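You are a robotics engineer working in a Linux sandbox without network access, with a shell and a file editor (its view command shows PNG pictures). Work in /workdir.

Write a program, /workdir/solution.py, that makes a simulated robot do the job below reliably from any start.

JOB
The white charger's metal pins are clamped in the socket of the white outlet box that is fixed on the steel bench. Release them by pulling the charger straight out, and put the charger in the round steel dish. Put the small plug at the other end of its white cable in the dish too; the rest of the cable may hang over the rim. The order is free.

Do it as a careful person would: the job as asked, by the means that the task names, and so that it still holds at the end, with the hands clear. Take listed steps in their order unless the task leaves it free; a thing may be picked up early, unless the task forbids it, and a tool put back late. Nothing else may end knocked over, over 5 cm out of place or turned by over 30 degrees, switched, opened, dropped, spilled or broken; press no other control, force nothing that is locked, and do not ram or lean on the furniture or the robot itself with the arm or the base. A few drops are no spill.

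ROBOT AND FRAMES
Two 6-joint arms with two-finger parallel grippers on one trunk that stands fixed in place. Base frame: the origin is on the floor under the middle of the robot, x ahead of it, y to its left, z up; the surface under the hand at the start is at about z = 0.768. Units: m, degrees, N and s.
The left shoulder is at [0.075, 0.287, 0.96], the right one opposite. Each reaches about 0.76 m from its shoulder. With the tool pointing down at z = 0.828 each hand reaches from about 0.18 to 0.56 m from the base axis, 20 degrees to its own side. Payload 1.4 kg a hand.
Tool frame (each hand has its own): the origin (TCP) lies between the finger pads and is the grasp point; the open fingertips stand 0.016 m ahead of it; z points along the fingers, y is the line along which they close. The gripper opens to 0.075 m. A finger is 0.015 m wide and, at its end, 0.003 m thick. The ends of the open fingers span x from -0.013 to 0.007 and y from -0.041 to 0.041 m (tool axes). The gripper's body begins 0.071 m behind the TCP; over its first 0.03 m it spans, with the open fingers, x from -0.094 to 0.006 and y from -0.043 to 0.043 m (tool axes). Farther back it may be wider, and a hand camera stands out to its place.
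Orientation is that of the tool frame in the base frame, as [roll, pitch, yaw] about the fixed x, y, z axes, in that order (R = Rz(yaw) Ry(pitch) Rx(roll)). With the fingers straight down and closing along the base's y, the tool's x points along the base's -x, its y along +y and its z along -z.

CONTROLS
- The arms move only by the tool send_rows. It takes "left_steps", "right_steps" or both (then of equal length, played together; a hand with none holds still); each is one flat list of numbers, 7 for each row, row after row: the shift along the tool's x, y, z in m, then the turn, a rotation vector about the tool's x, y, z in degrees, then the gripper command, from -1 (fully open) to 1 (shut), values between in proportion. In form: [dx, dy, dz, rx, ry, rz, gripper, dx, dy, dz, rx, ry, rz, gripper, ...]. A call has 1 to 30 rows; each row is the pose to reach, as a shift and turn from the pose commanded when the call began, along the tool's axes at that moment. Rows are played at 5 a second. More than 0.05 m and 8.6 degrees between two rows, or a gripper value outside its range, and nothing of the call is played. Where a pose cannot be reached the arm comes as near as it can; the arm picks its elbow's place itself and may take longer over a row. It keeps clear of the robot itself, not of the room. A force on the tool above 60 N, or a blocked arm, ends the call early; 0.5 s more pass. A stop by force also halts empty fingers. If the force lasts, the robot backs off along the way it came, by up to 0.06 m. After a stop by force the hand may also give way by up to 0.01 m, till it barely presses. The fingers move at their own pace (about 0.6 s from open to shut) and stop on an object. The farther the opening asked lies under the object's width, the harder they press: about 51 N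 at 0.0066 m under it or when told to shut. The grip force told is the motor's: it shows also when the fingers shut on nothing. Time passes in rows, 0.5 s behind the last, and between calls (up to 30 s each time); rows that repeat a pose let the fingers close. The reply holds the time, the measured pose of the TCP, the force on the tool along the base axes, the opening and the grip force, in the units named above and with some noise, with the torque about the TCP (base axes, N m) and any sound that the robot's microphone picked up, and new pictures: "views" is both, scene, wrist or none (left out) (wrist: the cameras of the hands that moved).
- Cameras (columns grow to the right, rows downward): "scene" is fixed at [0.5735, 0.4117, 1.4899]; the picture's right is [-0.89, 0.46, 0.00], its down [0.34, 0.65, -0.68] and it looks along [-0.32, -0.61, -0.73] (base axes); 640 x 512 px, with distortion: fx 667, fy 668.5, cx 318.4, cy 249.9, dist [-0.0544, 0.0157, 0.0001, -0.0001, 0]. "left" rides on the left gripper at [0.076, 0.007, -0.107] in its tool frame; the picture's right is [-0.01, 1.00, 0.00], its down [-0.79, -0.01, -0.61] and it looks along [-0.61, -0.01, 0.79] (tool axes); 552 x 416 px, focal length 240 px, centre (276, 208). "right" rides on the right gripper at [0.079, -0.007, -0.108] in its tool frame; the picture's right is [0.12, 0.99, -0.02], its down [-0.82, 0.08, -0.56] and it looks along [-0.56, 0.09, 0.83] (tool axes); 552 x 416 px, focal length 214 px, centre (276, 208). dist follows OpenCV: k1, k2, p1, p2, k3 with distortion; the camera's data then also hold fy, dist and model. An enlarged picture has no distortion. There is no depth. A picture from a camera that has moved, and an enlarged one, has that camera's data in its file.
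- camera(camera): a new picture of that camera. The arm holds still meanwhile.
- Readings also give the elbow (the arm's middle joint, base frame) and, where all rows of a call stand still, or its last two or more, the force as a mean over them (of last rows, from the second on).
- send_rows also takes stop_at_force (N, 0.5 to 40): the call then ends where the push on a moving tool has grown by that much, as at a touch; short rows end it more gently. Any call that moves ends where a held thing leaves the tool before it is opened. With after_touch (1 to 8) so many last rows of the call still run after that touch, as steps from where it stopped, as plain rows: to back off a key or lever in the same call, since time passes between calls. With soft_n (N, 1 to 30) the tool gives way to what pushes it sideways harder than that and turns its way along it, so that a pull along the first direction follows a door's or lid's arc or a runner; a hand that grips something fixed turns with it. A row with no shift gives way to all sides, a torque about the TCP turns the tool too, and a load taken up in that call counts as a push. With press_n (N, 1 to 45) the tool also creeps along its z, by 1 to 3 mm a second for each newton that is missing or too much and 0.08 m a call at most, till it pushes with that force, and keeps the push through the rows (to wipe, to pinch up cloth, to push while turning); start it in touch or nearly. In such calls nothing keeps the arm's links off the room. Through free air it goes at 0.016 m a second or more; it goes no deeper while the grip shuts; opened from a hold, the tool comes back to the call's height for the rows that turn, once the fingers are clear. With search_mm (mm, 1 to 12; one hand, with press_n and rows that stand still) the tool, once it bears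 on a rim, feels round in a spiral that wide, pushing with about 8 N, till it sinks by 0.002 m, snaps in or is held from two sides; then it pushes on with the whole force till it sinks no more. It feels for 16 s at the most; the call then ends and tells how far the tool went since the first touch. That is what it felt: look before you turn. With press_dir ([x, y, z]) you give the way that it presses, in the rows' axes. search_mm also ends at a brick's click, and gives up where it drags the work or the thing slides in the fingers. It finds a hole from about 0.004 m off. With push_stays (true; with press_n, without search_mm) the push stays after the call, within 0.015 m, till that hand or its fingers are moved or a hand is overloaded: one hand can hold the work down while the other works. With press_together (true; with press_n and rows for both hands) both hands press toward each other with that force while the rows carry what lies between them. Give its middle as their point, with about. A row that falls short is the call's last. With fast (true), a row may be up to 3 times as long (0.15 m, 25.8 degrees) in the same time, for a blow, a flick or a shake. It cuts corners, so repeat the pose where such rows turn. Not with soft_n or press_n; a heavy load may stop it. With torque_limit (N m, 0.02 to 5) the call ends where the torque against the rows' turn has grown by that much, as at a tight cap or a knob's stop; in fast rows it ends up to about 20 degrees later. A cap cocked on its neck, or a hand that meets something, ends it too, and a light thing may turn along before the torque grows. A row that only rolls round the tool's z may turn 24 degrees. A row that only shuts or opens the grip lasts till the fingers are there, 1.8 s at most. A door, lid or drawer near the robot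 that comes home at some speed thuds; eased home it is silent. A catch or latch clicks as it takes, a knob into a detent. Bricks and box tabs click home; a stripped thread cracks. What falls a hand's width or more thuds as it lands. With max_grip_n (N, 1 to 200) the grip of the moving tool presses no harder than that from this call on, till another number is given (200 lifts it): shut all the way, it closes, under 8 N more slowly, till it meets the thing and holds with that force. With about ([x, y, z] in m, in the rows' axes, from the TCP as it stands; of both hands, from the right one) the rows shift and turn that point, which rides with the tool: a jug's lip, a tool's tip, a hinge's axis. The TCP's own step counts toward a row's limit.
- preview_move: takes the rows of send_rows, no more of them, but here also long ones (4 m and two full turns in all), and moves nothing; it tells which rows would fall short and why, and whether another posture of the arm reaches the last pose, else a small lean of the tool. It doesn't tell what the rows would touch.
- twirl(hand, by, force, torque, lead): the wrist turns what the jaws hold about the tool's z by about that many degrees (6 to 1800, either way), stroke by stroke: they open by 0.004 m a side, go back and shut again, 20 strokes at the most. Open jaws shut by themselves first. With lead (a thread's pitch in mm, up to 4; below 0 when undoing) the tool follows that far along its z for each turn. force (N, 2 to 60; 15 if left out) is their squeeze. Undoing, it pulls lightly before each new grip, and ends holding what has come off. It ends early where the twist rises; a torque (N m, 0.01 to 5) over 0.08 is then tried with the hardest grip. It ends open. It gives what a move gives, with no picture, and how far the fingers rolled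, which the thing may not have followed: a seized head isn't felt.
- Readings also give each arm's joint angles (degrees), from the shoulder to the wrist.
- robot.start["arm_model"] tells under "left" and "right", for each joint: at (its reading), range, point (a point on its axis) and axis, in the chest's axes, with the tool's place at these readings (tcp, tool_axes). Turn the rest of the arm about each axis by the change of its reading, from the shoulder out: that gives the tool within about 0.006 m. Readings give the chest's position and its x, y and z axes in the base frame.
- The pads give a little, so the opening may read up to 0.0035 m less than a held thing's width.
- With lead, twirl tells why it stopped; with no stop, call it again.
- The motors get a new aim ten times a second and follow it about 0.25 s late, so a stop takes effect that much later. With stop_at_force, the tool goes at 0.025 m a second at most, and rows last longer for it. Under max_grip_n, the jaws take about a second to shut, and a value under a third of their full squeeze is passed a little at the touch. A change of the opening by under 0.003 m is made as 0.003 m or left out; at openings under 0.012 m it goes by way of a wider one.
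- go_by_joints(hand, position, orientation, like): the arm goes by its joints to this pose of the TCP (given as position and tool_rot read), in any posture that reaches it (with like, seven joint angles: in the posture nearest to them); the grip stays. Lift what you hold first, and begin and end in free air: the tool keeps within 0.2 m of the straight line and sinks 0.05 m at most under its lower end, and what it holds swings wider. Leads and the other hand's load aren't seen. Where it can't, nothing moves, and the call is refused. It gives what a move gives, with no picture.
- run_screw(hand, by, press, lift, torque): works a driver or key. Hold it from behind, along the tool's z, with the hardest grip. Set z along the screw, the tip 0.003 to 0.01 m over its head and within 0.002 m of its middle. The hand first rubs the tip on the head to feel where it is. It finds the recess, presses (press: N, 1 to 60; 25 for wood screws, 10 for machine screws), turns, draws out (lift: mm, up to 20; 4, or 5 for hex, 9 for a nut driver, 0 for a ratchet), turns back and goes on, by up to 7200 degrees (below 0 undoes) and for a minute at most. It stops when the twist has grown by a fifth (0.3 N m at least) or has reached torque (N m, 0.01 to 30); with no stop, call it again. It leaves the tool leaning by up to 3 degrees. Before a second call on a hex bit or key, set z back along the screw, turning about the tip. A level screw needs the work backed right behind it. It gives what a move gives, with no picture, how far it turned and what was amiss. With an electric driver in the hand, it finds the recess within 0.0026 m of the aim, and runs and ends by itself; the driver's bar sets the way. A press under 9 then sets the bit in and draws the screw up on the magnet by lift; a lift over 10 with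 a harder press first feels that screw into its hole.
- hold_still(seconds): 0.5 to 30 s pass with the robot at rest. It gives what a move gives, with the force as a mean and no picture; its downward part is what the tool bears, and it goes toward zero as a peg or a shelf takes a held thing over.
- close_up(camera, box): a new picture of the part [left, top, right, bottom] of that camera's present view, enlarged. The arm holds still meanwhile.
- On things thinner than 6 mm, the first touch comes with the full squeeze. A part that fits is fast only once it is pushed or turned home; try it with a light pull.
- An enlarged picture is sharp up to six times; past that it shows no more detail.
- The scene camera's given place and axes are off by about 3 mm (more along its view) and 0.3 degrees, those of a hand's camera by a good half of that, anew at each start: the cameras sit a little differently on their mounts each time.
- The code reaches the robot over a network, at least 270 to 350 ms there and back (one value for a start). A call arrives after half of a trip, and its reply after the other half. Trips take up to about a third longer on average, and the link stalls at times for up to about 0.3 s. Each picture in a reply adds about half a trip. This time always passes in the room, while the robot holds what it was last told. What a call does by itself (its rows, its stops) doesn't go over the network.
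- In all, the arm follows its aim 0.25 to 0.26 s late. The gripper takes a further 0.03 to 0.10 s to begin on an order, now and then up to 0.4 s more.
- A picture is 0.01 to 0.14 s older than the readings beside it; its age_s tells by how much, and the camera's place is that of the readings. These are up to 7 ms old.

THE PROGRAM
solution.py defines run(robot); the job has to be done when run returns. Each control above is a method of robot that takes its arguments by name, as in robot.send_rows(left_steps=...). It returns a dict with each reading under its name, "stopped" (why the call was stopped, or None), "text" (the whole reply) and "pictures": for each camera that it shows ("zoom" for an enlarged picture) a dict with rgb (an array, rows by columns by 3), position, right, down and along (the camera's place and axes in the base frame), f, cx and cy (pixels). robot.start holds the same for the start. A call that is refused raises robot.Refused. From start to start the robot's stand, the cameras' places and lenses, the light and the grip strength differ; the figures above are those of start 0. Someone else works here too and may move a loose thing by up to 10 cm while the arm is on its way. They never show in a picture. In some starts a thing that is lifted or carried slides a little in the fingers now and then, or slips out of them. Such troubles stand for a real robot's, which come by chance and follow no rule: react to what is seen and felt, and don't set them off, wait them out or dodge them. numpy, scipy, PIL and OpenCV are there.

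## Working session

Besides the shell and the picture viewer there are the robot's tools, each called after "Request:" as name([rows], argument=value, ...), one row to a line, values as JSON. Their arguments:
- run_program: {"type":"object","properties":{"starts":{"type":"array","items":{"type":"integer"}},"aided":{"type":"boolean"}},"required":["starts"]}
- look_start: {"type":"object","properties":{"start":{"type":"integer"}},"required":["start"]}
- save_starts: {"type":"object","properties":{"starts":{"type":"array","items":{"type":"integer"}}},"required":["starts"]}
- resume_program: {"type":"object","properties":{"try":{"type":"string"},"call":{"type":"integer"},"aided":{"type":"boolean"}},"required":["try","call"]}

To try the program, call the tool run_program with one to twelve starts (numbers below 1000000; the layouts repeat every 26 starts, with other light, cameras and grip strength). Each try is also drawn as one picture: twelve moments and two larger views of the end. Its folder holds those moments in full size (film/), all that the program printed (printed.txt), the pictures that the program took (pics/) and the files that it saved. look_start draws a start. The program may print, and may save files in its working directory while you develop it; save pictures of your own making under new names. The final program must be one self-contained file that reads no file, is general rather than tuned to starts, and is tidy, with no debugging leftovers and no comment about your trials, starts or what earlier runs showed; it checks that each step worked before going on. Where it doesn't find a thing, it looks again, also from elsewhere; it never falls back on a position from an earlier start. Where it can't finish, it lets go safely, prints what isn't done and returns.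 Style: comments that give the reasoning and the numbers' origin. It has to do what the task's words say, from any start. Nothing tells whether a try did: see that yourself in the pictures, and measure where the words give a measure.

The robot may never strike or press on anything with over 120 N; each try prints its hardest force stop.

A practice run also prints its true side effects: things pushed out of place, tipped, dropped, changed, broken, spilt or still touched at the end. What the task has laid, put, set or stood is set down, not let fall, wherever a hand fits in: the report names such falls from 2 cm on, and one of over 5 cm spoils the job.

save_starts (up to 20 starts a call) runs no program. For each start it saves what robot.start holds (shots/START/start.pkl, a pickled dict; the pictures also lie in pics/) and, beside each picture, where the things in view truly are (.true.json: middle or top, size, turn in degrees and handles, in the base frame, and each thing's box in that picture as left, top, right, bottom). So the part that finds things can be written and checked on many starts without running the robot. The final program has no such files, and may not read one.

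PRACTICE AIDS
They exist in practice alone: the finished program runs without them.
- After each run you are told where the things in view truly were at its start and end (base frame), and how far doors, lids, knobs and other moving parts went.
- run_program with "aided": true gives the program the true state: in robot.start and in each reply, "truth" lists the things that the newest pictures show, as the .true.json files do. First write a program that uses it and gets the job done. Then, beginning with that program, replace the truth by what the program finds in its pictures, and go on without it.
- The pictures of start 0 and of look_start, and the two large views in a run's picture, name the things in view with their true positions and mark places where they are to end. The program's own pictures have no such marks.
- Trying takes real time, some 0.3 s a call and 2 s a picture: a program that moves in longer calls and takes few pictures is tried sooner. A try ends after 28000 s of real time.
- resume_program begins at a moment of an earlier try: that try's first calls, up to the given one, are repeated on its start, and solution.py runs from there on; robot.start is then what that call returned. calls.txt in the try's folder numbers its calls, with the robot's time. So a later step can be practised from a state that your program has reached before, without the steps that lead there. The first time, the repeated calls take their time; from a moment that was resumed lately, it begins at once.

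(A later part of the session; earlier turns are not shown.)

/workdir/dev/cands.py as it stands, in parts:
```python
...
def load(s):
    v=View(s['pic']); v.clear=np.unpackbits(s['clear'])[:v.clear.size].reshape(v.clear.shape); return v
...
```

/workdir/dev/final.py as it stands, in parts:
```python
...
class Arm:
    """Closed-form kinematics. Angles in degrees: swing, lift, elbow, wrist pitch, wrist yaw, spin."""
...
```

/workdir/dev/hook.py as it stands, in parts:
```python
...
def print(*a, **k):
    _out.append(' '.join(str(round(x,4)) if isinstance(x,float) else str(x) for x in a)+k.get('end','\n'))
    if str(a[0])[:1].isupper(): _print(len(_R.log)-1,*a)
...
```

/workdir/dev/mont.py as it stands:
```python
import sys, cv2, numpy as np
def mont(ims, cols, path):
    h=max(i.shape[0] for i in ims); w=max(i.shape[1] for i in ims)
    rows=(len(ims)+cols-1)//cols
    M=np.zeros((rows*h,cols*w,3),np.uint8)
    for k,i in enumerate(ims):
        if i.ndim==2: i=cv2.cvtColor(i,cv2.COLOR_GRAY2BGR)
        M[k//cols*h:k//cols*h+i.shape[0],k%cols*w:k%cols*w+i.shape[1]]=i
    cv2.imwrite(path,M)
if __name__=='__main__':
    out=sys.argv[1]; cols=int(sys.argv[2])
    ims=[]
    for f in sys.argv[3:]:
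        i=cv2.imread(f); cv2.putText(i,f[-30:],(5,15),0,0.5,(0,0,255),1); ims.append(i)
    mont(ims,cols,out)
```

```bash
cd /workdir && cat dev/job.py
```

```text
# ------------------------------------------------------------------------------------------- the job

BENCH = 0.768  # as told, to within a centimetre; the outlet box then gives the real height
TIPS = np.array([-0.002, 0, 0.015])  # midway between the fingertips, in the tool frame
SAFE = 0.14  # TCP over the bench at which the whole hand passes over the outlet box
PLAY = 0.022  # the fingers come down this much wider than the thing: 11 mm a side for the aim's error
STIFFNESS = np.array([80, 80, 80, 10, 10, 10])  # N m a radian: each joint's torque over its lag
ATTEMPTS = 7  # for each of plug and charger


def shortfall(value, wanted, scale):
    """A cost that sets in where a value falls below what is wanted, and is 1 when `scale` below it."""
    return (np.maximum(wanted - value, 0) / scale) ** 2


class Job:
    """The plug goes first, while the dish has room for the fingers; the charger then weighs the cable down.
    Each attempt begins with a fresh look, so a thing that slipped or was moved is simply fetched again."""

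    def __init__(self, robot):
        self.robot = robot
        self.hands = [Hand(robot, 'left'), Hand(robot, 'right')]
        self.scene = View(robot.start['pictures']['scene'])
        self.bench = BENCH
        self.outlet = self.dish = self.first_showing = None
        self.last_seen = {}
        self.attempts = {PLUG: 0, CHARGER: 0}
        self.undone = [PLUG, CHARGER]

    # ---- looking

    def close_up(self, point, detail, hand=None):
        """A picture round a point with `detail` pixels to the metre, by the scene camera or a hand's."""
        plain = hand.view() if hand else self.scene
        half = plain.size / 2 / np.clip(detail / plain.scale(point), 1, 6)
        middle = np.clip(plain.project(point), half, plain.size - half)
        box = np.r_[middle - half, middle + half].astype(int).tolist()
        picture = self.robot.close_up(camera=hand.name if hand else 'scene', box=box)['pictures']['zoom']
        return hand.view(picture) if hand else View(picture)

    def in_dish(self, place, inset=0.0):
        return self.dish is not None and flat(place - self.dish.place) < Bowl.RADIUS * self.dish.size - 0.006 - inset

    def lies_in_dish(self, thing):
        return self.in_dish(thing.place, thing.shape.half[1])

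    def ground(self, place):
        """The point of the bench, or of the dish's floor, under a place."""
        return np.r_[place[:2], self.bench + Bowl.FLOOR * self.in_dish(place)]

    def settled(self, thing, eye):
        """One picture tells little of a small thing's distance and tilt: it is laid level on what is under it."""
        sight, on_side = thing.place - eye, abs(thing.axes[2, 1]) > abs(thing.axes[2, 2])
        axes = turn(Z, bearing(slid(thing.axes[:, 0], sight, 0))) @ turn(X, 90 * on_side)
        place = slid(thing.place, sight, self.ground(thing.place)[2] + abs(axes[2]) @ thing.shape.half)
        return replace(thing, place=place, axes=axes, size=1.0)

    def search(self, kind, hint, radius, hand=None):
        """Looks outward from the hint, picture by picture, for a thing that stands at the hint's height."""
        spots = hint + grid(*[np.arange(-radius, radius + 0.001, 0.02)] * 2, [0])
        spots = spots[np.argsort(flat(spots - hint))]
        plain = hand.view() if hand else self.scene
        in_reach = (np.min([flat(spots - h.arm.base) for h in self.hands], axis=0) < 0.7) & (spots[:, 0] > 0.18)
        spots = spots[(flat(spots - hint) < radius + 0.01) & in_reach & plain.index(plain.project(spots))[2]]
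        best, middle = None, 10 * kind.step * Z  # a thing is some 20 steps high and ends 30 from its origin
        while len(spots) and not (best and best.score > 1.2 * kind.sure):
            window = plain.size / 2 - 30 * kind.step * kind.detail
            view = self.close_up(spots[flat(spots - spots[0]) < window[0] / kind.detail].mean(0) + middle, kind.detail, hand)
            for low, high in self.outlet.shape.limits if self.outlet else ():
                view.hide(self.outlet.to_base(lattice(low, high)))
            covered = (abs(view.project(spots + middle) - view.size / 2) < window).all(1)
            covered = (flat(spots - spots[0]) < 0.05) | covered & (flat(spots - spots[0]) < 0.25)
            low, high = spots[covered].min(0) - 0.015 * (X + Y), spots[covered].max(0) + 0.015 * (X + Y)
            for guess in sweep(view, kind.variants, low, high, kind.step, keep=10):
                found = fit(view, guess, kind.spread, 0.7 * kind.step)
                if found.score > (best.score if best else kind.sure):
                    best = found
            spots = spots[~covered]
        return self.settled(best, plain.eye) if best and kind in (PLUG, CHARGER) else best

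    def park(self, wide=True):
        """Both hands high and out to the sides, or drawn in, to leave the scene camera a free view."""
        for hand in self.hands:
            swing = np.sign(hand.arm.base[1]) * (35 if wide else -20)
            place = np.r_[hand.arm.base[:2], 1.0] + turn(Z, swing) @ [0.22, 0, 0]
            if np.linalg.norm(hand.pose()[0] - place) > 0.03:
                hand.rise(self.bench + 0.2)
                hand.go(place, upright(swing), 0.04)

    def hover(self, hand, point, swing=0.0):
        """Points the fingers at a spot from 0.15 m off, which puts it in the free half of the hand's picture."""
        axes = upright(bearing(point - hand.arm.base) + np.clip(wrap(swing), -100, 100))
        place, axes = hand.eased(point + 0.15 * Z, axes, point)
        hand.rise(self.bench + SAFE)
        hand.opening = FULL_OPENING
        hand.go(np.r_[place[:2], max(place[2], self.bench + SAFE)], axes, 0.04)

    def find(self, kind, hint):
        """Searches the whole bench: by the scene camera, again with the arms elsewhere, then by each hand's."""
        for wide, hand in [(True, None), (False, None)] + [(True, hand) for hand in self.hands]:
            self.park(wide)
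            if hand:
                ahead = turn(Z, np.clip(bearing(hint - hand.arm.base), -45, 45)) @ [0.35, 0, 0]
                self.hover(hand, np.r_[hand.arm.base[:2], self.bench + 0.05] + ahead)
            found = self.search(kind, hint, 0.3 if hand else 0.6, hand)
            if found:
                self.park()
                return found
        raise Trouble(f'the {kind.name} is nowhere to be seen')

    def sight_outlet(self, hand):
        """Corrects the hand's idea of its own pose by a look at the outlet box, which is fixed."""
        middle = np.array([-0.01, 0, 0.06])
        view = self.close_up(self.outlet.to_base(middle), 1500, hand)
        spread = np.array([0.008] * 3 + [3.5] * 3 + [0]) * (0.4 if hand.calibrated else 1)
        seen = fit(view, self.outlet, spread, 0.002, hand.pose()[0], tries=30000, keep=30)
        seen = fit(view, seen, [0.002] * 3 + [2] * 3 + [0], 0.001, seen.to_base(middle), tries=4000, keep=6)
        if seen.score > OUTLET.sure:
            hand.learn(seen, self.outlet, middle)
        return seen

    def calibrate(self, hand):
        for swing in (0, 50, -50):
            if not hand.calibrated:
                self.hover(hand, self.outlet.to_base([0, 0, 0.06]), swing)
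                self.sight_outlet(hand)

    def look_at_outlet(self):
        """The first look fixes the box, and with it the bench's height. Later ones tell whether the charger is
        still in it, by how well its edges show against then; in doubt, what the hand has felt stands."""
        outlet = self.outlet or self.find(OUTLET, np.array([0.4, 0.05, BENCH]))
        view = self.close_up(outlet.to_base(0.05 * Z), 3000)
        for slack in (0.002, 0.001):
            outlet = fit(view, replace(outlet, shape=FULL_OUTLET), OUTLET.spread, slack)
        points, tangents, _ = outlet.edges(view)
        showing = view.response(points, tangents, 2)[0][outlet.to_own(points)[:, 0] > 0.002].mean()
        print('outlet', round(outlet.score, 2), round(showing, 2))
        if self.outlet is None:
            self.outlet, self.bench, self.first_showing = outlet, outlet.place[2], showing
        elif self.attempts[CHARGER] and not 0.35 < showing / self.first_showing < 0.7:
            self.outlet.shape = FULL_OUTLET if showing > self.first_showing / 2 else EMPTY_OUTLET
        if self.outlet.shape is FULL_OUTLET:
            self.last_seen[CHARGER] = Thing(CHARGER_SHAPE, self.outlet.to_base(SEAT), self.outlet.axes)

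    def is_done(self, kind):
        """Whether the thing is seen in the dish: by the scene camera, or else by a hand's from three sides."""
        before, floor = self.last_seen.get(kind), self.ground(self.dish.place)
        if not (before and self.in_dish(before.place)):
            return False
        found = self.search(kind, floor, 0.06)
        hand = min(self.hands, key=lambda h: flat(floor - h.arm.base))
        for swing, radius in ((0, 0.06), (90, 0.06), (-90, 0.12)):
            if not (found and self.lies_in_dish(found)):
                self.calibrate(hand)
                self.hover(hand, floor, swing)
                found = self.search(kind, floor, radius, hand) or found
        self.park()
        found = found or self.search(kind, floor, 0.3)
        if found:
            self.last_seen[kind] = found
            return self.lies_in_dish(found)
        # A plug that shows nowhere, after the charger was put where it lay, is under the charger.
        return kind is PLUG and self.last_seen[CHARGER].distance(before.place) < 0.025

    def survey(self):
        self.park()
        self.look_at_outlet()
        self.dish = self.find(DISH, np.r_[(self.dish or self.outlet).place[:2], self.bench])
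        self.undone = [kind for kind in (PLUG, CHARGER) if not self.is_done(kind)]

    # ---- planning

    def clearance(self, hand, opening, places, frames, others=()):
        """The least room that hand and load leave to the box, the dish's wall and other things, for each pose."""
        points = places[:, None] + np.concatenate(hand.body(opening)) @ frames.transpose(0, 2, 1)
        return np.min([thing.distance(points).min(1) for thing in (self.outlet, self.dish, *others)], axis=0)

    def choose(self, hand, kind, opening, places, frames, costs):
        """The cheapest of some poses, with want of reach and of room added to their costs."""
        costs = costs + shortfall(hand.spare(places, frames), 0.022, 0.004)
        good = np.argsort(costs)[:1000]
        room = self.clearance(hand, opening, places[good], frames[good], [self.last_seen[CHARGER]] * (kind is PLUG))
        costs = costs[good] + shortfall(room, 0.016, 0.004)
        return costs.min(), places[good[costs.argmin()]], frames[good[costs.argmin()]]

    def plan_grasp(self, hand, kind):
        """Across the body, either way round. Far out, the hand has to lean, grip askew, or roll; rolled by more
        than 12 degrees, the upper fingertip would pass over the plug."""
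        thing = self.last_seen[kind]
        flip, askew, lean, roll = grid([0, 180], range(-30, 31, 10), range(-15, 46, 5), range(-12, 13, 3)).T
        frames = upright(bearing(thing.axes[:, 0]) + flip + askew, lean, roll)
        places = hand.resting(frames, TIPS - thing.shape.half[2] * Z, self.ground(thing.place))
        over_dish = self.dish.place + 0.03 * Z
        lean_there = tilt(hand.eased(over_dish, upright(bearing(over_dish - hand.arm.base)), over_dish)[1][:, 2])
        costs = (askew / 9) ** 2 + (roll / 6) ** 2 + shortfall(40, lean_there, 3)
        costs += ((lean - lean_there) / 20) ** 2  # gripped with the lean that the dish asks for, it arrives level
        return self.choose(hand, kind, 2 * thing.shape.half[1] + PLAY, places, frames, costs)

    def plan_set_down(self, hand, kind):
        """In the dish, level, with the cable leading out toward where the rest of it lies.

        The stiff cable lifts an end that lies near the rim which it crosses, so the plug goes beyond the
        middle. Both go somewhat to one side, to leave room for the other.
        """
        offsets = ([0.022], [-0.022, 0.022]) if kind is PLUG else ([-0.006, 0.004, 0.012], [-0.016, 0, 0.016])
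        heading, lean, roll, beyond, aside = grid(range(0, 360, 10), range(-15, 46, 5), range(-20, 21, 5), *offsets).T
        frames = upright(heading, lean, roll)
        axes = frames @ hand.load.axes
        cable = unit(axes[:, :, 0] * [1, 1, 0])
        targets = self.ground(self.dish.place) - beyond[:, None] * cable + aside[:, None] * np.cross(Z, cable)
        rest = self.last_seen[kind].to_base([0.15, 0, 0]) - self.dish.place
        costs = (np.minimum(tilt(axes[:, :, 1]), tilt(axes[:, :, 2])) / (14 if kind is PLUG else 7)) ** 2
        costs += (wrap(bearing(cable) - bearing(rest)) / 45) ** 2
        other = self.last_seen.get(CHARGER if kind is PLUG else PLUG)
        if other:
            points = (other.to_base(other.shape.body[1::6]) - targets[:, None]) * [1, 1, 0] @ axes
            costs += shortfall(hand.load.shape.distance(points).min(1), 0.014, 0.009)
        return self.choose(hand, kind, hand.width + 0.013, hand.resting(frames, hand.load.place, targets), frames, costs)

    # ---- handling

    def look_again(self, kind, thing, hand):
        """Where a loose thing is by now. If the hand doesn't see it there, someone may have moved it by 0.1 m."""
        hint = thing.place if kind is DISH else self.ground(thing.place)
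        found = self.search(kind, hint, 0.02, hand)
        if found:
            return found
        found = self.search(kind, hint, 0.12) or self.search(kind, hint, 0.12, hand)
        return found if found and flat(found.place - thing.place) > 0.015 else thing

    def shut_on(self, hand, thing):
        before, half = hand.joints, thing.shape.half
        held = thing.within(*hand.pose())
        hand.grip(0)
        if not 2 * half[2] * 0.7 < hand.width < 2 * half[1] + 0.003:  # the pads give, so it reads a little small
            raise Trouble(f'the fingers shut to {hand.width:.4f} m, so not on the body')
        # The fingers have centred and squared it, or, where it is fixed, it has done so with them.
        across = held.axes[:, 1 + abs(held.axes[1, 1:]).argmax()]
        squaring = cv2.Rodrigues(np.cross(across * np.sign(across[1]), Y))[0]
        hand.load = replace(held, place=held.place * [1, 0, 1], axes=squaring @ held.axes)
        hand.play([hand.aim + hand.joints - before])

    def pick_up(self, kind):
        """Takes a loose plug or charger, with the fingertips resting beside it. The hand looks twice on its way."""
        hand = min(self.hands, key=lambda h: self.plan_grasp(h, kind)[0])
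        self.calibrate(hand)
        thing, axes = self.last_seen[kind], self.plan_grasp(hand, kind)[2]
        self.hover(hand, thing.place, bearing(-axes[:, 0]) - bearing(thing.place - hand.arm.base))
        self.confirm(kind, hand)
        thing, (cost, place, axes) = self.last_seen[kind], self.plan_grasp(hand, kind)
        print('grasp', kind.name, round(cost, 1))
        if cost > 45:
            raise Trouble('no hand can get at it')
        above = np.r_[place[:2], self.bench + SAFE - 0.02]
        hand.opening = 2 * thing.shape.half[1] + PLAY
        hand.go(*hand.eased(above, axes, above))
        hand.go(place + 0.045 * Z, axes, 0.02)
        place = place + self.confirm(kind, hand)
        hand.go(place + 0.02 * Z, axes, 0.01, within=0.003)
        thing, high = self.last_seen[kind], hand.touch_down(place[2])
        self.shut_on(hand, replace(thing, place=thing.place + high * Z))
        return hand

    def confirm(self, kind, hand):
        """Looks again and returns the small correction to the thing's place. A large one spoils the plan."""
        before = self.last_seen[kind]
        self.last_seen[kind] = self.look_again(kind, before, hand)
        shift = self.last_seen[kind].place - before.place
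        if flat(shift) > 0.03:
            raise Trouble('it is no longer where it was')
        return shift

    def unplug(self):
        """Grips the charger by its sides, the fingers' wings turned away from the box, and pulls it out."""
        out = self.outlet.axes[:, 0]
        place = self.outlet.to_base([0.03, 0, 0.058])  # the fingertips end 3 mm above the charger's underside
        leans, opening = np.arange(0, 17, 2), 2 * CHARGER_SHAPE.half[1] + PLAY
        plans = {hand: self.choose(hand, CHARGER, opening, np.tile(place, (len(leans), 1)), upright(bearing(out), leans),
                                   ((leans - 4) / 8) ** 2 + shortfall(0.45, flat(self.dish.place - hand.arm.base), 0.1))
                 for hand in self.hands}
        hand = min(plans, key=lambda h: plans[h][0])
        axes = plans[hand][2]
        self.calibrate(hand)
        self.hover(hand, place, bearing(out) - bearing(place - hand.arm.base))
        hand.opening = opening
        for ahead, above in ((0.02, 0.07), (0.01, 0.035)):
            near = place + ahead * out + above * Z
            hand.go(*hand.eased(near, axes, near), 0.02, within=0.004)
            self.sight_outlet(hand)
        if not hand.calibrated:
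            raise Trouble("the hand's camera does not make out the outlet box")
        hand.go(place + 0.004 * out, axes, 0.01)
        hand.go(place, axes, within=0.0015)
        self.shut_on(hand, self.last_seen[CHARGER])
        self.pull(hand, out)
        self.outlet.shape = EMPTY_OUTLET
        clear = place + 0.06 * out + 0.01 * Z
        hand.go(*hand.eased(clear, axes, clear), 0.015)
        return hand

    def pull(self, hand, out):
        """Tugs along the pins, each time a little harder.

        Just aiming the soft arm farther out would bend its wrist and cock the pins in their slots. So each
        joint's aim leads by just the torque that a pure force along the pins asks of it. Such a lead is long,
        and the hand would fly all of it when the pins let go; so it is taken back at once after each peak,
        down to a lead of 0.04 m, which keeps the 0.017 m pins from springing back at the socket.
        """
        start, rest = hand.pose()[0], hand.aim
        levers = np.degrees(out @ hand.arm.jacobian(hand.joints + hand.bias[:6], hand.load.place)[:3])
        lead = np.degrees(levers / STIFFNESS)  # degrees a newton
        gentle = 0.04 / (levers ** 2 / STIFFNESS).sum()
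        hand.play([rest + lead * force for force in np.linspace(0, gentle, 5)])
        for peak in np.arange(gentle + 3, 54, 3):
            if (hand.pose()[0] - start) @ out > 0.027:
                return
            forces = [*np.arange(peak - 8, gentle, -8)[::-1], *np.arange(peak, gentle, -12), gentle, gentle]
            hand.play([rest + lead * force for force in forces], fast=True)
            print('tug', round(peak), hand.reply.get('heard'), end=' ')
        raise Trouble('it does not come out')

    def carry(self, hand, place, axes):
        """Takes the load over a place, as low as the dish's rim, or the box if that is in the way, allows."""
        start, shares = hand.pose()[0], np.linspace(0, 1, 20)[:, None]
        track = (start + shares * (place - start)) * [1, 1, 0] + self.bench * Z
        frames = np.array([hand.pose(q)[1] for q in hand.aim + shares * (hand.joints_for(place, axes) - hand.aim)])
        for height in (Bowl.HEIGHT * self.dish.size + 0.018, 0.12):
            places = hand.resting(frames, 0 * Z, track + height * Z)
            if self.clearance(hand, hand.width, places, frames).min() > 0.012:
                break
        hand.rise(places[:, 2].max(), 0.012)
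        above = np.r_[place[:2], places[:, 2].max()]
        hand.go(*hand.eased(above, axes, above), 0.015)

    def set_down(self, hand, kind, place, axes):
        hand.go(place + 0.02 * Z, axes, 0.01, within=0.005)
        hand.touch_down(place[2])
        self.release(hand, kind)

    def release(self, hand, kind):
        if hand.load:
            self.last_seen[kind], hand.load = hand.load.carried(*hand.pose()), None
        hand.grip(hand.width + 0.013)
        hand.rise(self.bench + SAFE, 0.012)

    def deliver(self, hand, kind, limit):
        for _ in range(4):
            cost, place, axes = self.plan_set_down(hand, kind)
            print('set', kind.name, round(cost, 1))
            if cost > limit:  # out of this hand's reach: it goes on the bench, for the other one
                return self.put_aside(hand, kind)
            self.carry(hand, place, axes)
            before, self.dish = self.dish, self.look_again(DISH, self.dish, hand)
            shift = (self.dish.place - before.place) * [1, 1, 0]
            if flat(shift) < 0.015:
                return self.set_down(hand, kind, place + shift, axes)
        raise Trouble('the dish does not stay put')

    def put_aside(self, hand, kind):
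        """Sets the load on the bench at the nearest spot that is clear of box and dish."""
        place, axes = hand.pose()
        shifts = grid(*[np.arange(-0.16, 0.161, 0.02)] * 2, [0])
        frames = np.tile(axes, (len(shifts), 1, 1))
        places = hand.resting(frames, 0 * Z, shifts + [*place[:2], self.bench])
        costs = (flat(shifts) / 0.05) ** 2 + 100 * self.in_dish(places)
        _, place, axes = self.choose(hand, kind, hand.width + PLAY, places, frames, costs)
        self.carry(hand, place, axes)
        self.set_down(hand, kind, place, axes)

    def let_go(self, kind):
        """After trouble: a loose load is set down; a pull on anything else is eased before the fingers open."""
        for hand in self.hands:
            fixed = kind is CHARGER and self.outlet.shape is FULL_OUTLET
            for _ in range(3):
                with suppress(Trouble):
                    if hand.load and hand.width > 0.002 and not fixed:
                        self.put_aside(hand, kind)
            with suppress(Trouble):
                if hand.opening == 0:
                    hand.play([hand.joints])
                    self.release(hand, kind)

    def attempt(self, kind):
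        if kind is CHARGER and self.outlet.shape is FULL_OUTLET:
            return self.deliver(self.unplug(), kind, 14)
        hint = self.last_seen[kind].place if kind in self.last_seen else (self.outlet.to_base(0.2 * X) + self.dish.place) / 2
        thing = self.last_seen[kind] = self.find(kind, self.ground(hint))
        if not self.lies_in_dish(thing):
            self.deliver(self.pick_up(kind), kind, 35)

    def do(self):
        while True:
            self.survey()
            kinds = [kind for kind in self.undone if self.attempts[kind] < ATTEMPTS]
            if not kinds:
                return
            kind = min(kinds, key=lambda k: self.attempts[k] // 3)  # one that keeps failing lets the other go first
            self.attempts[kind] += 1
            try:
                self.attempt(kind)
            except Trouble as trouble:
                print(f'With the {kind.name}: {trouble}.')
                self.let_go(kind)


def run(robot):
    job = Job(robot)
    for _ in range(3):
        try:
            job.do()
            break
        except Trouble as trouble:
            print(f'While looking round: {trouble}.')
    with suppress(Trouble):
        job.park()
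    for kind in job.undone:
        print(f'Not done: the {kind.name} was not seen to lie in the dish.')
```

```bash
cd /workdir && cat dev/hook.py dev/fault.py dev/last.py dev/show.py
```

```text
import pickle as _pickle, traceback as _tb, time as _time
np.set_printoptions(precision=1, suppress=True, linewidth=200)
_out=[]; _looks=[]
_print=print
def print(*a, **k):
    _out.append(' '.join(str(round(x,4)) if isinstance(x,float) else str(x) for x in a)+k.get('end','\n'))
    if str(a[0])[:1].isupper(): _print(len(_R.log)-1,*a)
class _Logged:
    def __init__(s, robot):
        s._r = robot; s.start = robot.start; s.Refused = robot.Refused; s.log = [('start', {}, robot.start)]
        s.T = {t['name']: t for t in robot.start.get('truth', [])}
    def __getattr__(s, name):
        def call(**k):
            r = getattr(s._r, name)(**k); s.log.append((name, k, r)); s.T.update({t['name']: t for t in r.get('truth', [])})
            if r.get('stopped'): print('   STOP', len(s.log) - 1, r['stopped'])
            if r.get('heard'): print('   heard', len(s.log) - 1, r['heard'])
            return r
        return call
_NAMES={'plug':('charging plug',-0.005,0),'outlet box':('white charger',-0.0205,0.052),'charger':('white charger',0.003,0),'dish':('steel parts dish',0,0.021)}
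def _err(name,f):
    n,off,dz=_NAMES[name]; t=_R.T.get(n)
    if not t: return '' if not f else f'at {f.place*1000} yaw {bearing(f.axes[:,0]):.0f}'
    if not f: return f"true {t['centre']} {t['yaw']} tilt {t['tilt']}"
    B=turn(Z,t['yaw']-90)
    return f"err {(f.place-(np.array(t['centre'])+B[:,0]*off-dz*Z))*1000} yaw {0 if name=='dish' else wrap(bearing(f.axes[:,0])-t['yaw']+90):.0f} tilt {t['tilt']}"
def _wrap(cls,name,after):
    old=getattr(cls,name)
    def new(s,*a,**k):
        n=len(_R.log); r=old(s,*a,**k); after(s,r,n,*a,**k); return r
    setattr(cls,name,new)
_wrap(Job,'search',lambda s,r,n,kind,hint,radius,hand=None,**k: print(f'{n}-{len(_R.log)-1} search',kind.name,radius,hand.name if hand else 'scene',r and round(float(r.score),2),_err(kind.name,r)))
_wrap(Job,'sight_outlet',lambda s,r,n,hand,*a: print(n,'sight',hand.name,round(float(r.score),2),hand.bias[:6],hand.bias[6:]*1000,'miss',(r.to_base([0,0,.06])-s.outlet.to_base([0,0,.06]))*1000,turn_of(r.axes@s.outlet.axes.T),'box',_err('outlet box',s.outlet)))
_wrap(Job,'shut_on',lambda s,r,n,hand,*a: print(n,'shut',hand.name,hand.width,'hd/roll/lean',Rotation.from_matrix(hand.pose()[1]*[-1,1,-1]).as_euler('ZXY',degrees=True)*[1,1,-1]))
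_wrap(Hand,'touch_down',lambda s,r,n,height,*a: print(n,'touch_down',len(_R.log)-n,round(float(s.pose()[0][2]-height)*1000,1),'hd/roll/lean',Rotation.from_matrix(s.pose()[1]*[-1,1,-1]).as_euler('ZXY',degrees=True)*[1,1,-1]))
_sweep=sweep
def sweep(view,variants,low,high,step,keep):
    kind=[k for k in (PLUG,CHARGER,DISH,OUTLET) if variants is k.variants][0]
    _looks.append((len(_R.log)-1,kind.name,view.eye,view.axes,np.packbits(view.clear),low,high,dict(_R.T)))
    return _sweep(view,variants,low,high,step,keep)
_run = run
def run(robot):
    global _R
    _R = _Logged(robot); _out.clear(); _looks.clear(); t=_time.process_time()
    try:
        _run(_R)
    finally:
        _print('cpu',round(_time.process_time()-t))
        if _R.T:
            _R.camera(camera='scene'); d=np.array(_R.T['steel parts dish']['centre'])
            print('END',*[f"{n[-7:]} r {flat(np.array(_R.T[n]['centre'])-d)*1000:.0f} dz {(_R.T[n]['centre'][2]-d[2])*1000:.0f} tilt {_R.T[n]['tilt']};" for n in ('white charger','charging plug')])
        open('trace.txt','w').write(''.join(_out))
        _pickle.dump(_R.log, open('log.pkl', 'wb')); _pickle.dump(_looks, open('looks.pkl', 'wb'))

_done=set(); _rng=None
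def _once(k):
    global _rng
    if _rng is None: _rng=np.random.default_rng(int(_R.start['pictures']['scene']['rgb'].sum()))
    if k in _done: return False
    _done.add(k); return True
_carry=Job.carry
def _c(s,hand,place,axes):
    name='plug' if hand.load.shape is PLUG_SHAPE else 'charger'
    if s.in_dish(place) and _once('drop'+name):
        share=_rng.uniform(0.1,0.85); p0=hand.pose()[0]
        a=hand.pose(hand.aim+share*(hand.joints_for(place,axes)-hand.aim))[1]
        _carry(s,hand,p0+share*(place-p0),a)
        hand.grip(hand.width+0.02); hand.grip(0)
        print(f'FAULT drop {name} at r {flat(hand.pose()[0]-s.dish.place):.3f} width {hand.width}')
        raise Trouble('held thing left')
    _carry(s,hand,place,axes)
Job.carry=_c
_pick=Job.pick_up
def _p(s,kind):
    if _once('move'):
        t=s.last_seen[kind]; t.place=t.place+turn(Z,_rng.uniform(0,360))@[_rng.uniform(0.03,0.1),0,0]
    return _pick(s,kind)
Job.pick_up=_p
_deliver=Job.deliver
def _d(s,hand,kind,limit):
    if 'dropplug' in _done and _once('dish'):
        s.dish.place=s.dish.place+turn(Z,_rng.uniform(0,360))@[_rng.uniform(0.03,0.08),0,0]
    return _deliver(s,hand,kind,limit)
Job.deliver=_d
import sys; sys.path.insert(0,'dev')
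import cv2,glob,numpy as np
from mont import mont
ims=[]
for d in sorted(glob.glob(f'runs/{sys.argv[1]}*')):
    f=sorted(glob.glob(d+'/pics/*.png'))[-1]; im=cv2.imread(f); h,w=im.shape[:2]
    im=cv2.resize(im,(375,300),interpolation=cv2.INTER_AREA); cv2.putText(im,d[9:],(5,15),0,0.5,(0,0,255),1); ims.append(im)
mont(ims,int(sys.argv[2]) if len(sys.argv)>2 else 5,'dev/m0.png')
import sys; sys.path.insert(0,'dev')
import pickle,cv2,glob,numpy as np
from mont import mont
ims=[]; cache={}
for a in sys.argv[2:]:
    run,n=a.split(':'); run=glob.glob('runs/'+run.replace('s','_start'))[0]
    if run not in cache: cache={run:pickle.load(open(run+'/log.pkl','rb'))}
    for k in n.split(','):
        im=list(cache[run][int(k)][2]['pictures'].values())[0]['rgb'][...,::-1].copy(); im=cv2.resize(im,(520,416),interpolation=cv2.INTER_AREA) if im.shape[0]>416 else im
        cv2.putText(im,run[5:]+':'+k,(5,15),0,0.5,(0,0,255),1); ims.append(im)
mont(ims,int(sys.argv[1]),'dev/m0.png')
```

```bash
cd /workdir && ls runs | tail -20; cat runs/020_start110/trace.txt | cut -c1-200 | head -70
```

```text
018_start75
018_start76
019_start1043
019_start1046
019_start1050
019_start1051
019_start1053
019_start1054
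019_start1055
019_start1056
019_start1058
019_start1061
019_start1062
019_start1065
020_start104
020_start107
020_start110
020_start114
020_start118
020_start122
4-17 search outlet box 0.6 scene 0.59 err [-0.3 -1.9 -4.7] yaw -0 tilt 90
outlet 0.51 0.48
19-19 search dish 0.6 scene 0.47 err [-4.3 -2.2 -6.9] yaw 0 tilt 0
20-20 search plug 0.6 scene 0.44 err [-1.3  3.  -5.7] yaw 0 tilt 90
22 sight left 0.63 [ 0.9 -1.8  2.7 -2.5 -1.8 -0.1] [-4.2  2.2 -1.9] miss [-0.8 -0.   1.7] [ 1.3  2.3 -0.6] box err [-1.3 -1.4 -5.9] yaw -0 tilt 90
24-24 search plug 0.02 left None true [0.623, 0.434, 0.779] -179.0 tilt 90
25-25 search plug 0.12 scene 0.41 err [-1.4  3.  -5.7] yaw 0 tilt 90
With the plug: it is no longer where it was.
outlet 0.51 0.48
29-29 search dish 0.6 scene 0.55 err [-4.3 -2.9 -7. ] yaw 0 tilt 0
30-30 search plug 0.6 scene 0.41 err [-1.4  3.1 -5.7] yaw 1 tilt 90
32-32 search plug 0.02 left 0.49 err [ 1.1  2.2 -5.7] yaw 1 tilt 90
grasp plug 6.0
36-36 search plug 0.02 left 0.43 err [ 0.6 17.4 -5.7] yaw 1 tilt 90
39 touch_down 8 10.7 hd/roll/lean [ 82.  -12.2  25.3]
47 shut left 0.0106 hd/roll/lean [ 82.  -12.1  25.2]
set plug 1.3
FAULT drop plug at r 0.087 width 0.0
With the plug: held thing left.
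outlet 0.51 0.47
59-59 search dish 0.6 scene 0.55 err [-3.6 -3.1 -6.8] yaw 0 tilt 0
60-60 search plug 0.6 scene 0.41 err [-0.1  1.8 -5.7] yaw 1 tilt 90
62-62 search plug 0.02 left None true [0.583, 0.337, 0.779] 171.0 tilt 90
63-63 search plug 0.12 scene 0.3 err [ 0.   2.7 -5.7] yaw 1 tilt 90
grasp plug 7.0
66-66 search plug 0.02 left None true [0.583, 0.337, 0.779] 171.0 tilt 90
67-71 search plug 0.12 scene 0.27 err [-0.   2.1 -5.7] yaw 1 tilt 90
75 touch_down 7 11.9 hd/roll/lean [ 82.8 -11.7 -16. ]
82 shut left 0.0108 hd/roll/lean [ 82.6 -11.3 -16. ]
set plug 2.3
86-86 search dish 0.02 left None true [0.536, 0.21, 0.798] 134.0 tilt 0
87-87 search dish 0.12 scene 0.52 err [-3.6 -2.8 -6.9] yaw 0 tilt 0
set plug 2.3
89-89 search dish 0.02 left 0.58 err [-0.9  3.7 -6.7] yaw 0 tilt 0
set plug 1.0
91-91 search dish 0.02 left 0.59 err [-0.4  5.1 -6.5] yaw 0 tilt 0
94 touch_down 8 12.0 hd/roll/lean [ 80.3  -1.1 -11.3]
outlet 0.51 0.48
107-107 search dish 0.6 scene 0.49 err [-3.6 -3.9 -6.9] yaw 0 tilt 0
108-108 search plug 0.06 scene None true [0.535, 0.167, 0.8] 166.0 tilt 63
110-110 search plug 0.06 left 0.37 err [  8.2   3.9 -14.2] yaw -16 tilt 63
115 sight left 0.64 [ 0.6 -0.5  1.2 -1.9 -1.6  0.1] [-7.1  0.7 -3.8] miss [0.1 2.6 5.3] [-0.1 -0.4  0.1] box err [-1.3 -1.4 -5.9] yaw -0 tilt 90
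118 sight left 0.61 [ 0.6 -0.5  1.1 -2.  -1.6  0.1] [-7.4  0.6 -4.3] miss [-0.4 -0.1  0.1] [-0.2  0.3  0. ] box err [-1.3 -1.4 -5.9] yaw -0 tilt 90
124 shut left 0.0372 hd/roll/lean [38.1  0.1  4.3]
tug 8 None tug 11 None tug 14 None tug 17 None tug 20 None tug 23 None    heard 133 pop
tug 26 pop set charger 4.6
FAULT drop charger at r 0.155 width 0.0
With the charger: held thing left.
outlet 0.41 -0.02
145-145 search dish 0.6 scene 0.51 err [-3.3 -3.8 -6.7] yaw 0 tilt 0
146-146 search plug 0.06 scene None true [0.537, 0.173, 0.801] 162.0 tilt 61
148-148 search plug 0.06 left 0.35 err [  6.1  -0.  -15.2] yaw -10 tilt 61
151-151 search charger 0.6 scene 0.46 err [-3.3 -1.2 -8.9] yaw 1 tilt 87
153-153 search charger 0.02 left 0.58 err [-1.8 -1.8 -8.9] yaw -1 tilt 87
grasp charger 0.0
156-156 search charger 0.02 left 0.55 err [-1.5  1.1 -8.9] yaw -0 tilt 87
159 touch_down 7 1.6 hd/roll/lean [57.3 -0.  10.2]
166 shut left 0.0389 hd/roll/lean [57.   0.2 10.1]
set charger 3.7
170-170 search dish 0.02 left 0.47 err [ 0.5  1.7 -6.4] yaw 0 tilt 0
172 touch_down 9 2.1 hd/roll/lean [50.  -5.7 15.2]
outlet 0.41 -0.02
186-186 search dish 0.6 scene 0.5 err [-4.7 -3.  -6.9] yaw 0 tilt 0
187-187 search plug 0.06 scene None true [0.537, 0.174, 0.8] 166.0 tilt 62
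189-189 search plug 0.06 left 0.36 err [  4.1   0.2 -14.2] yaw -16 tilt 62
192-192 search charger 0.06 scene 0.43 err [ -4.8  -3.4 -12.4] yaw 7 tilt 77
END charger r 21 dz 10 tilt 77; ng plug r 22 dz 2 tilt 62;
```

View /workdir/runs/020_start114/film.png

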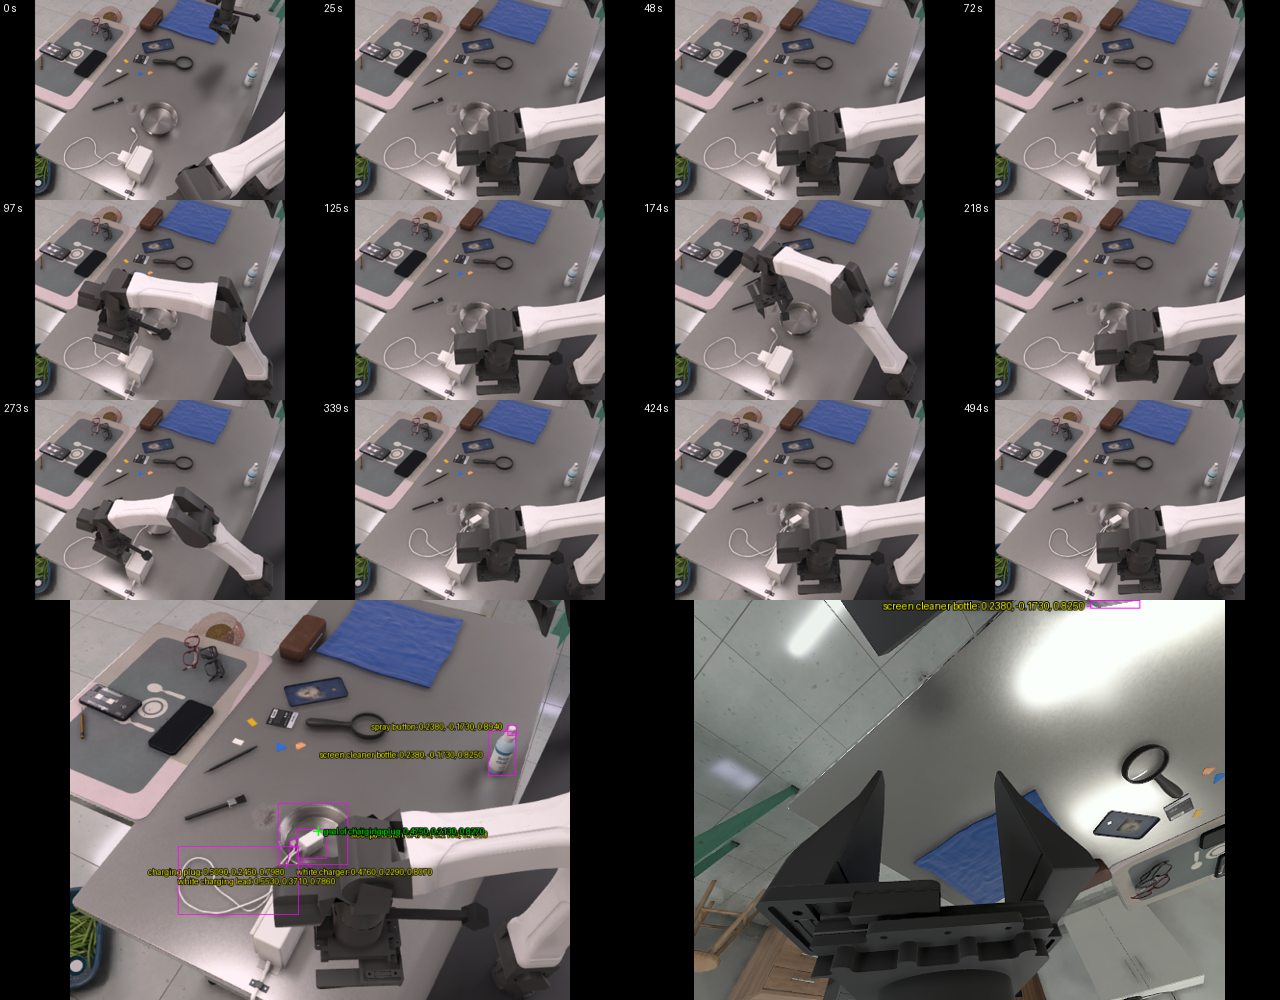

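```bash
cd /workdir && cat > dev/lay.py <<'E'
import pickle,json,glob,numpy as np
np.set_printoptions(precision=2,suppress=True,linewidth=200)
for s in range(26):
    st=pickle.load(open(f'shots/{s}/start.pkl','rb'))
    T={}
    for f in glob.glob(f'shots/{s}/pics/*.true.json'):
        j=json.load(open(f)); j=j if isinstance(j,list) else j.get('things',j)
        for t in j: T[t['name']]=t
    g=lambda n: np.array(T[n]['centre'][:2]) if n in T else None
    print(s,np.array(st['pictures']['scene']['position']),'chg',g('white charger'),T.get('white charger',{}).get('yaw',90)-90,'dish',g('steel parts dish'),'plug',g('charging plug'),[ (n,np.array(t['centre'])) for n,t in T.items() if n not in('white charger','steel parts dish','charging plug','white charging lead','spray button')])
E
python3 dev/lay.py; python3 - <<'E'
import sys; sys.path.insert(0,'/workdir/dev')
import pickle, final as F, numpy as np
st=pickle.load(open('/workdir/shots/0/start.pkl','rb'))
for n in ('left','right'):
    a=F.Arm(st,n); print(a.base,a.low,a.high,a.links,a.shoulder,a.cross)
E
```

```text
0 [0.57 0.41 1.49] chg [0.35 0.01] 43.0 dish [ 0.48 -0.16] plug [0.51 0.01] [('small dust brush', array([ 0.64, -0.03,  0.77]))]
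1 [1.02 0.02 1.33] chg [0.37 0.01] 46.0 dish [ 0.5  -0.15] plug [ 0.57 -0.02] []
2 [0.83 0.15 1.47] chg [ 0.33 -0.01] 47.0 dish [ 0.46 -0.17] plug [ 0.5  -0.01] []
3 [ 0.93 -0.06  1.45] chg [ 0.39 -0.02] 43.0 dish [ 0.51 -0.18] plug [ 0.49 -0.03] []
4 [0.42 0.57 1.36] chg [ 0.33 -0.01] 50.0 dish [ 0.47 -0.16] plug [0.54 0.  ] [('small dust brush', array([ 0.64, -0.04,  0.77]))]
5 [1.15 0.05 1.7 ] chg [0.35 0.04] 51.0 dish [ 0.49 -0.11] plug [0.51 0.01] [('small dust brush', array([0.65, 0.07, 0.77]))]
6 [1.35 0.82 1.66] chg [0.45 0.44] 38.0 dish [0.56 0.26] plug [0.62 0.43] [('screen cleaner bottle', array([ 0.56, -0.17,  0.83]))]
7 [0.45 0.55 1.32] chg [ 0.32 -0.05] 43.0 dish [ 0.44 -0.22] plug [ 0.5  -0.02] [('small dust brush', array([ 0.59, -0.15,  0.77])), ('blue opening pick', array([ 0.7 , -0.23,  0.77])), ('screen cleaner bottle', array([ 0.51, -0.58,  0.82]))]
8 [0.54 0.35 1.53] chg [ 0.34 -0.03] 46.0 dish [ 0.47 -0.19] plug [ 0.52 -0.08] []
9 [ 1.04 -0.1   1.8 ] chg [0.35 0.03] 48.0 dish [ 0.49 -0.12] plug [ 0.49 -0.  ] [('small dust brush', array([ 0.63, -0.03,  0.77]))]
10 [1.21 0.2  1.46] chg [0.48 0.42] 7.0 dish [0.48 0.21] plug [0.54 0.29] [('screen cleaner bottle', array([ 0.24, -0.17,  0.82])), ('magnifying glass', array([ 0.59, -0.11,  0.78])), ('microfibre cloth', array([ 0.65, -0.48,  0.77])), ('blue phone back cover', array([ 0.72, -0.17,  0.77])), ('broken orange pick', array([ 0.65, -0.  ,  0.77])), ('new phone battery', array([ 0.74, -0.05,  0.77]))]
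11 [ 0.67 -0.35  1.56] chg [ 0.32 -0.06] 41.0 dish [ 0.43 -0.23] plug [ 0.41 -0.06] [('small dust brush', array([ 0.64, -0.17,  0.77])), ('broken orange pick', array([ 0.71, -0.28,  0.77]))]
12 [0.84 0.19 1.45] chg [ 0.35 -0.02] 45.0 dish [ 0.48 -0.19] plug [ 0.48 -0.07] [('small dust brush', array([ 0.67, -0.1 ,  0.77]))]
13 [1.12 0.09 1.33] chg [0.55 0.3 ] 2.0 dish [0.53 0.09] plug [0.65 0.16] [('screen cleaner bottle', array([ 0.27, -0.23,  0.83])), ('magnifying glass', array([ 0.6 , -0.19,  0.79]))]
14 [1.02 0.15 1.35] chg [ 0.41 -0.11] -230.0 dish [0.58 0.  ] plug [0.44 0.07] [('black pry stick', array([0.41, 0.26, 0.78])), ('small dust brush', array([0.5 , 0.13, 0.78])), ('blue opening pick', array([0.49, 0.25, 0.78])), ('green phone', array([0.43, 0.43, 0.78])), ('white sim card', array([0.55, 0.37, 0.78])), ('yellow sim card', array([0.58, 0.37, 0.78])), ('new phone battery', array([0.61, 0.35, 0.78]))]
15 [ 0.21 -0.54  1.63] chg [ 0.47 -0.04] -220.0 dish [0.62 0.1 ] plug [0.46 0.16] [('small dust brush', array([0.53, 0.27, 0.76])), ('black pry stick', array([0.48, 0.36, 0.76])), ('blue opening pick', array([0.56, 0.34, 0.76])), ('yellow sim card', array([0.55, 0.37, 0.76])), ('green phone', array([0.39, 0.51, 0.77]))]
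16 [ 0.18 -0.53  1.64] chg [ 0.42 -0.06] -222.0 dish [0.57 0.08] plug [0.37 0.11] [('small dust brush', array([0.41, 0.22, 0.77])), ('black pry stick', array([0.39, 0.31, 0.77]))]
17 [1.25 0.02 1.59] chg [ 0.37 -0.05] 39.0 dish [ 0.48 -0.22] plug [ 0.5  -0.12] [('small dust brush', array([ 0.63, -0.1 ,  0.77]))]
18 [0.97 0.3  1.42] chg [ 0.41 -0.02] -220.0 dish [0.56 0.12] plug [0.44 0.17] [('small dust brush', array([0.42, 0.25, 0.78])), ('black pry stick', array([0.4 , 0.33, 0.78])), ('blue opening pick', array([0.52, 0.34, 0.77])), ('yellow sim card', array([0.5 , 0.43, 0.77])), ('green phone', array([0.33, 0.52, 0.78])), ('white sim card', array([0.5 , 0.53, 0.77])), ('new phone battery', array([0.56, 0.48, 0.77])), ('screwdriver swivel cap', array([0.1 , 0.55, 0.78])), ('table mat', array([0.26, 0.62, 0.77]))]
19 [0.85 0.32 1.31] chg [ 0.31 -0.01] 44.0 dish [ 0.44 -0.17] plug [ 0.49 -0.02] [('small dust brush', array([ 0.64, -0.06,  0.77])), ('blue opening pick', array([ 0.66, -0.15,  0.76])), ('black pry stick', array([0.65, 0.01, 0.76]))]
20 [0.67 0.71 1.66] chg [ 0.34 -0.01] 49.0 dish [ 0.48 -0.16] plug [ 0.49 -0.03] [('small dust brush', array([ 0.63, -0.03,  0.76]))]
21 [0.99 0.16 1.39] chg None 0 dish None plug None []
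22 [0.8  0.16 1.57] chg [ 0.42 -0.13] -231.0 dish [ 0.59 -0.02] plug [ 0.43 -0.05] [('black pry stick', array([0.46, 0.2 , 0.76])), ('small dust brush', array([0.5 , 0.13, 0.77])), ('yellow sim card', array([0.58, 0.29, 0.76])), ('blue opening pick', array([0.61, 0.23, 0.76])), ('green phone', array([0.45, 0.42, 0.77])), ('white sim card', array([0.58, 0.35, 0.76]))]
23 [ 0.9  -0.23  1.45] chg [0.37 0.03] 52.0 dish [ 0.52 -0.12] plug [ 0.52 -0.  ] []
24 [ 0.78 -0.43  1.4 ] chg [0.34 0.03] 50.0 dish [ 0.49 -0.12] plug [0.51 0.05] [('small dust brush', array([0.59, 0.01, 0.77])), ('black pry stick', array([0.68, 0.05, 0.77]))]
25 [ 0.95 -0.17  1.34] chg [0.33 0.04] 50.0 dish [ 0.47 -0.11] plug [ 0.48 -0.01] [('black pry stick', array([0.65, 0.04, 0.77])), ('small dust brush', array([ 0.63, -0.  ,  0.77]))]
[0.05968  0.300024 0.9192  ] [-172.97175486  -87.99178808  -11.78951681  -74.22320741  -88.00034211
 -118.00763217] [148.02824514 118.00821192 161.21048319 101.77679259  87.99965789
 117.99236783] [0.26396011 0.25221011 0.07397202] [0.020001 0.9601  ] [-4.40062633e-02  1.85741368e-06 -1.66298260e-01]
[ 0.05992  -0.299976  0.9192  ] [-147.98512726  -88.00050771  -11.7748989   -74.22737444  -88.00073472
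 -118.00097919] [173.01487274 117.99949229 161.2251011  101.77262556  87.99926528
 117.99902081] [0.26398057 0.25223773 0.0740035 ] [0.02003248 0.9601    ] [-4.40212601e-02 -5.68230876e-05 -1.66304060e-01]
```

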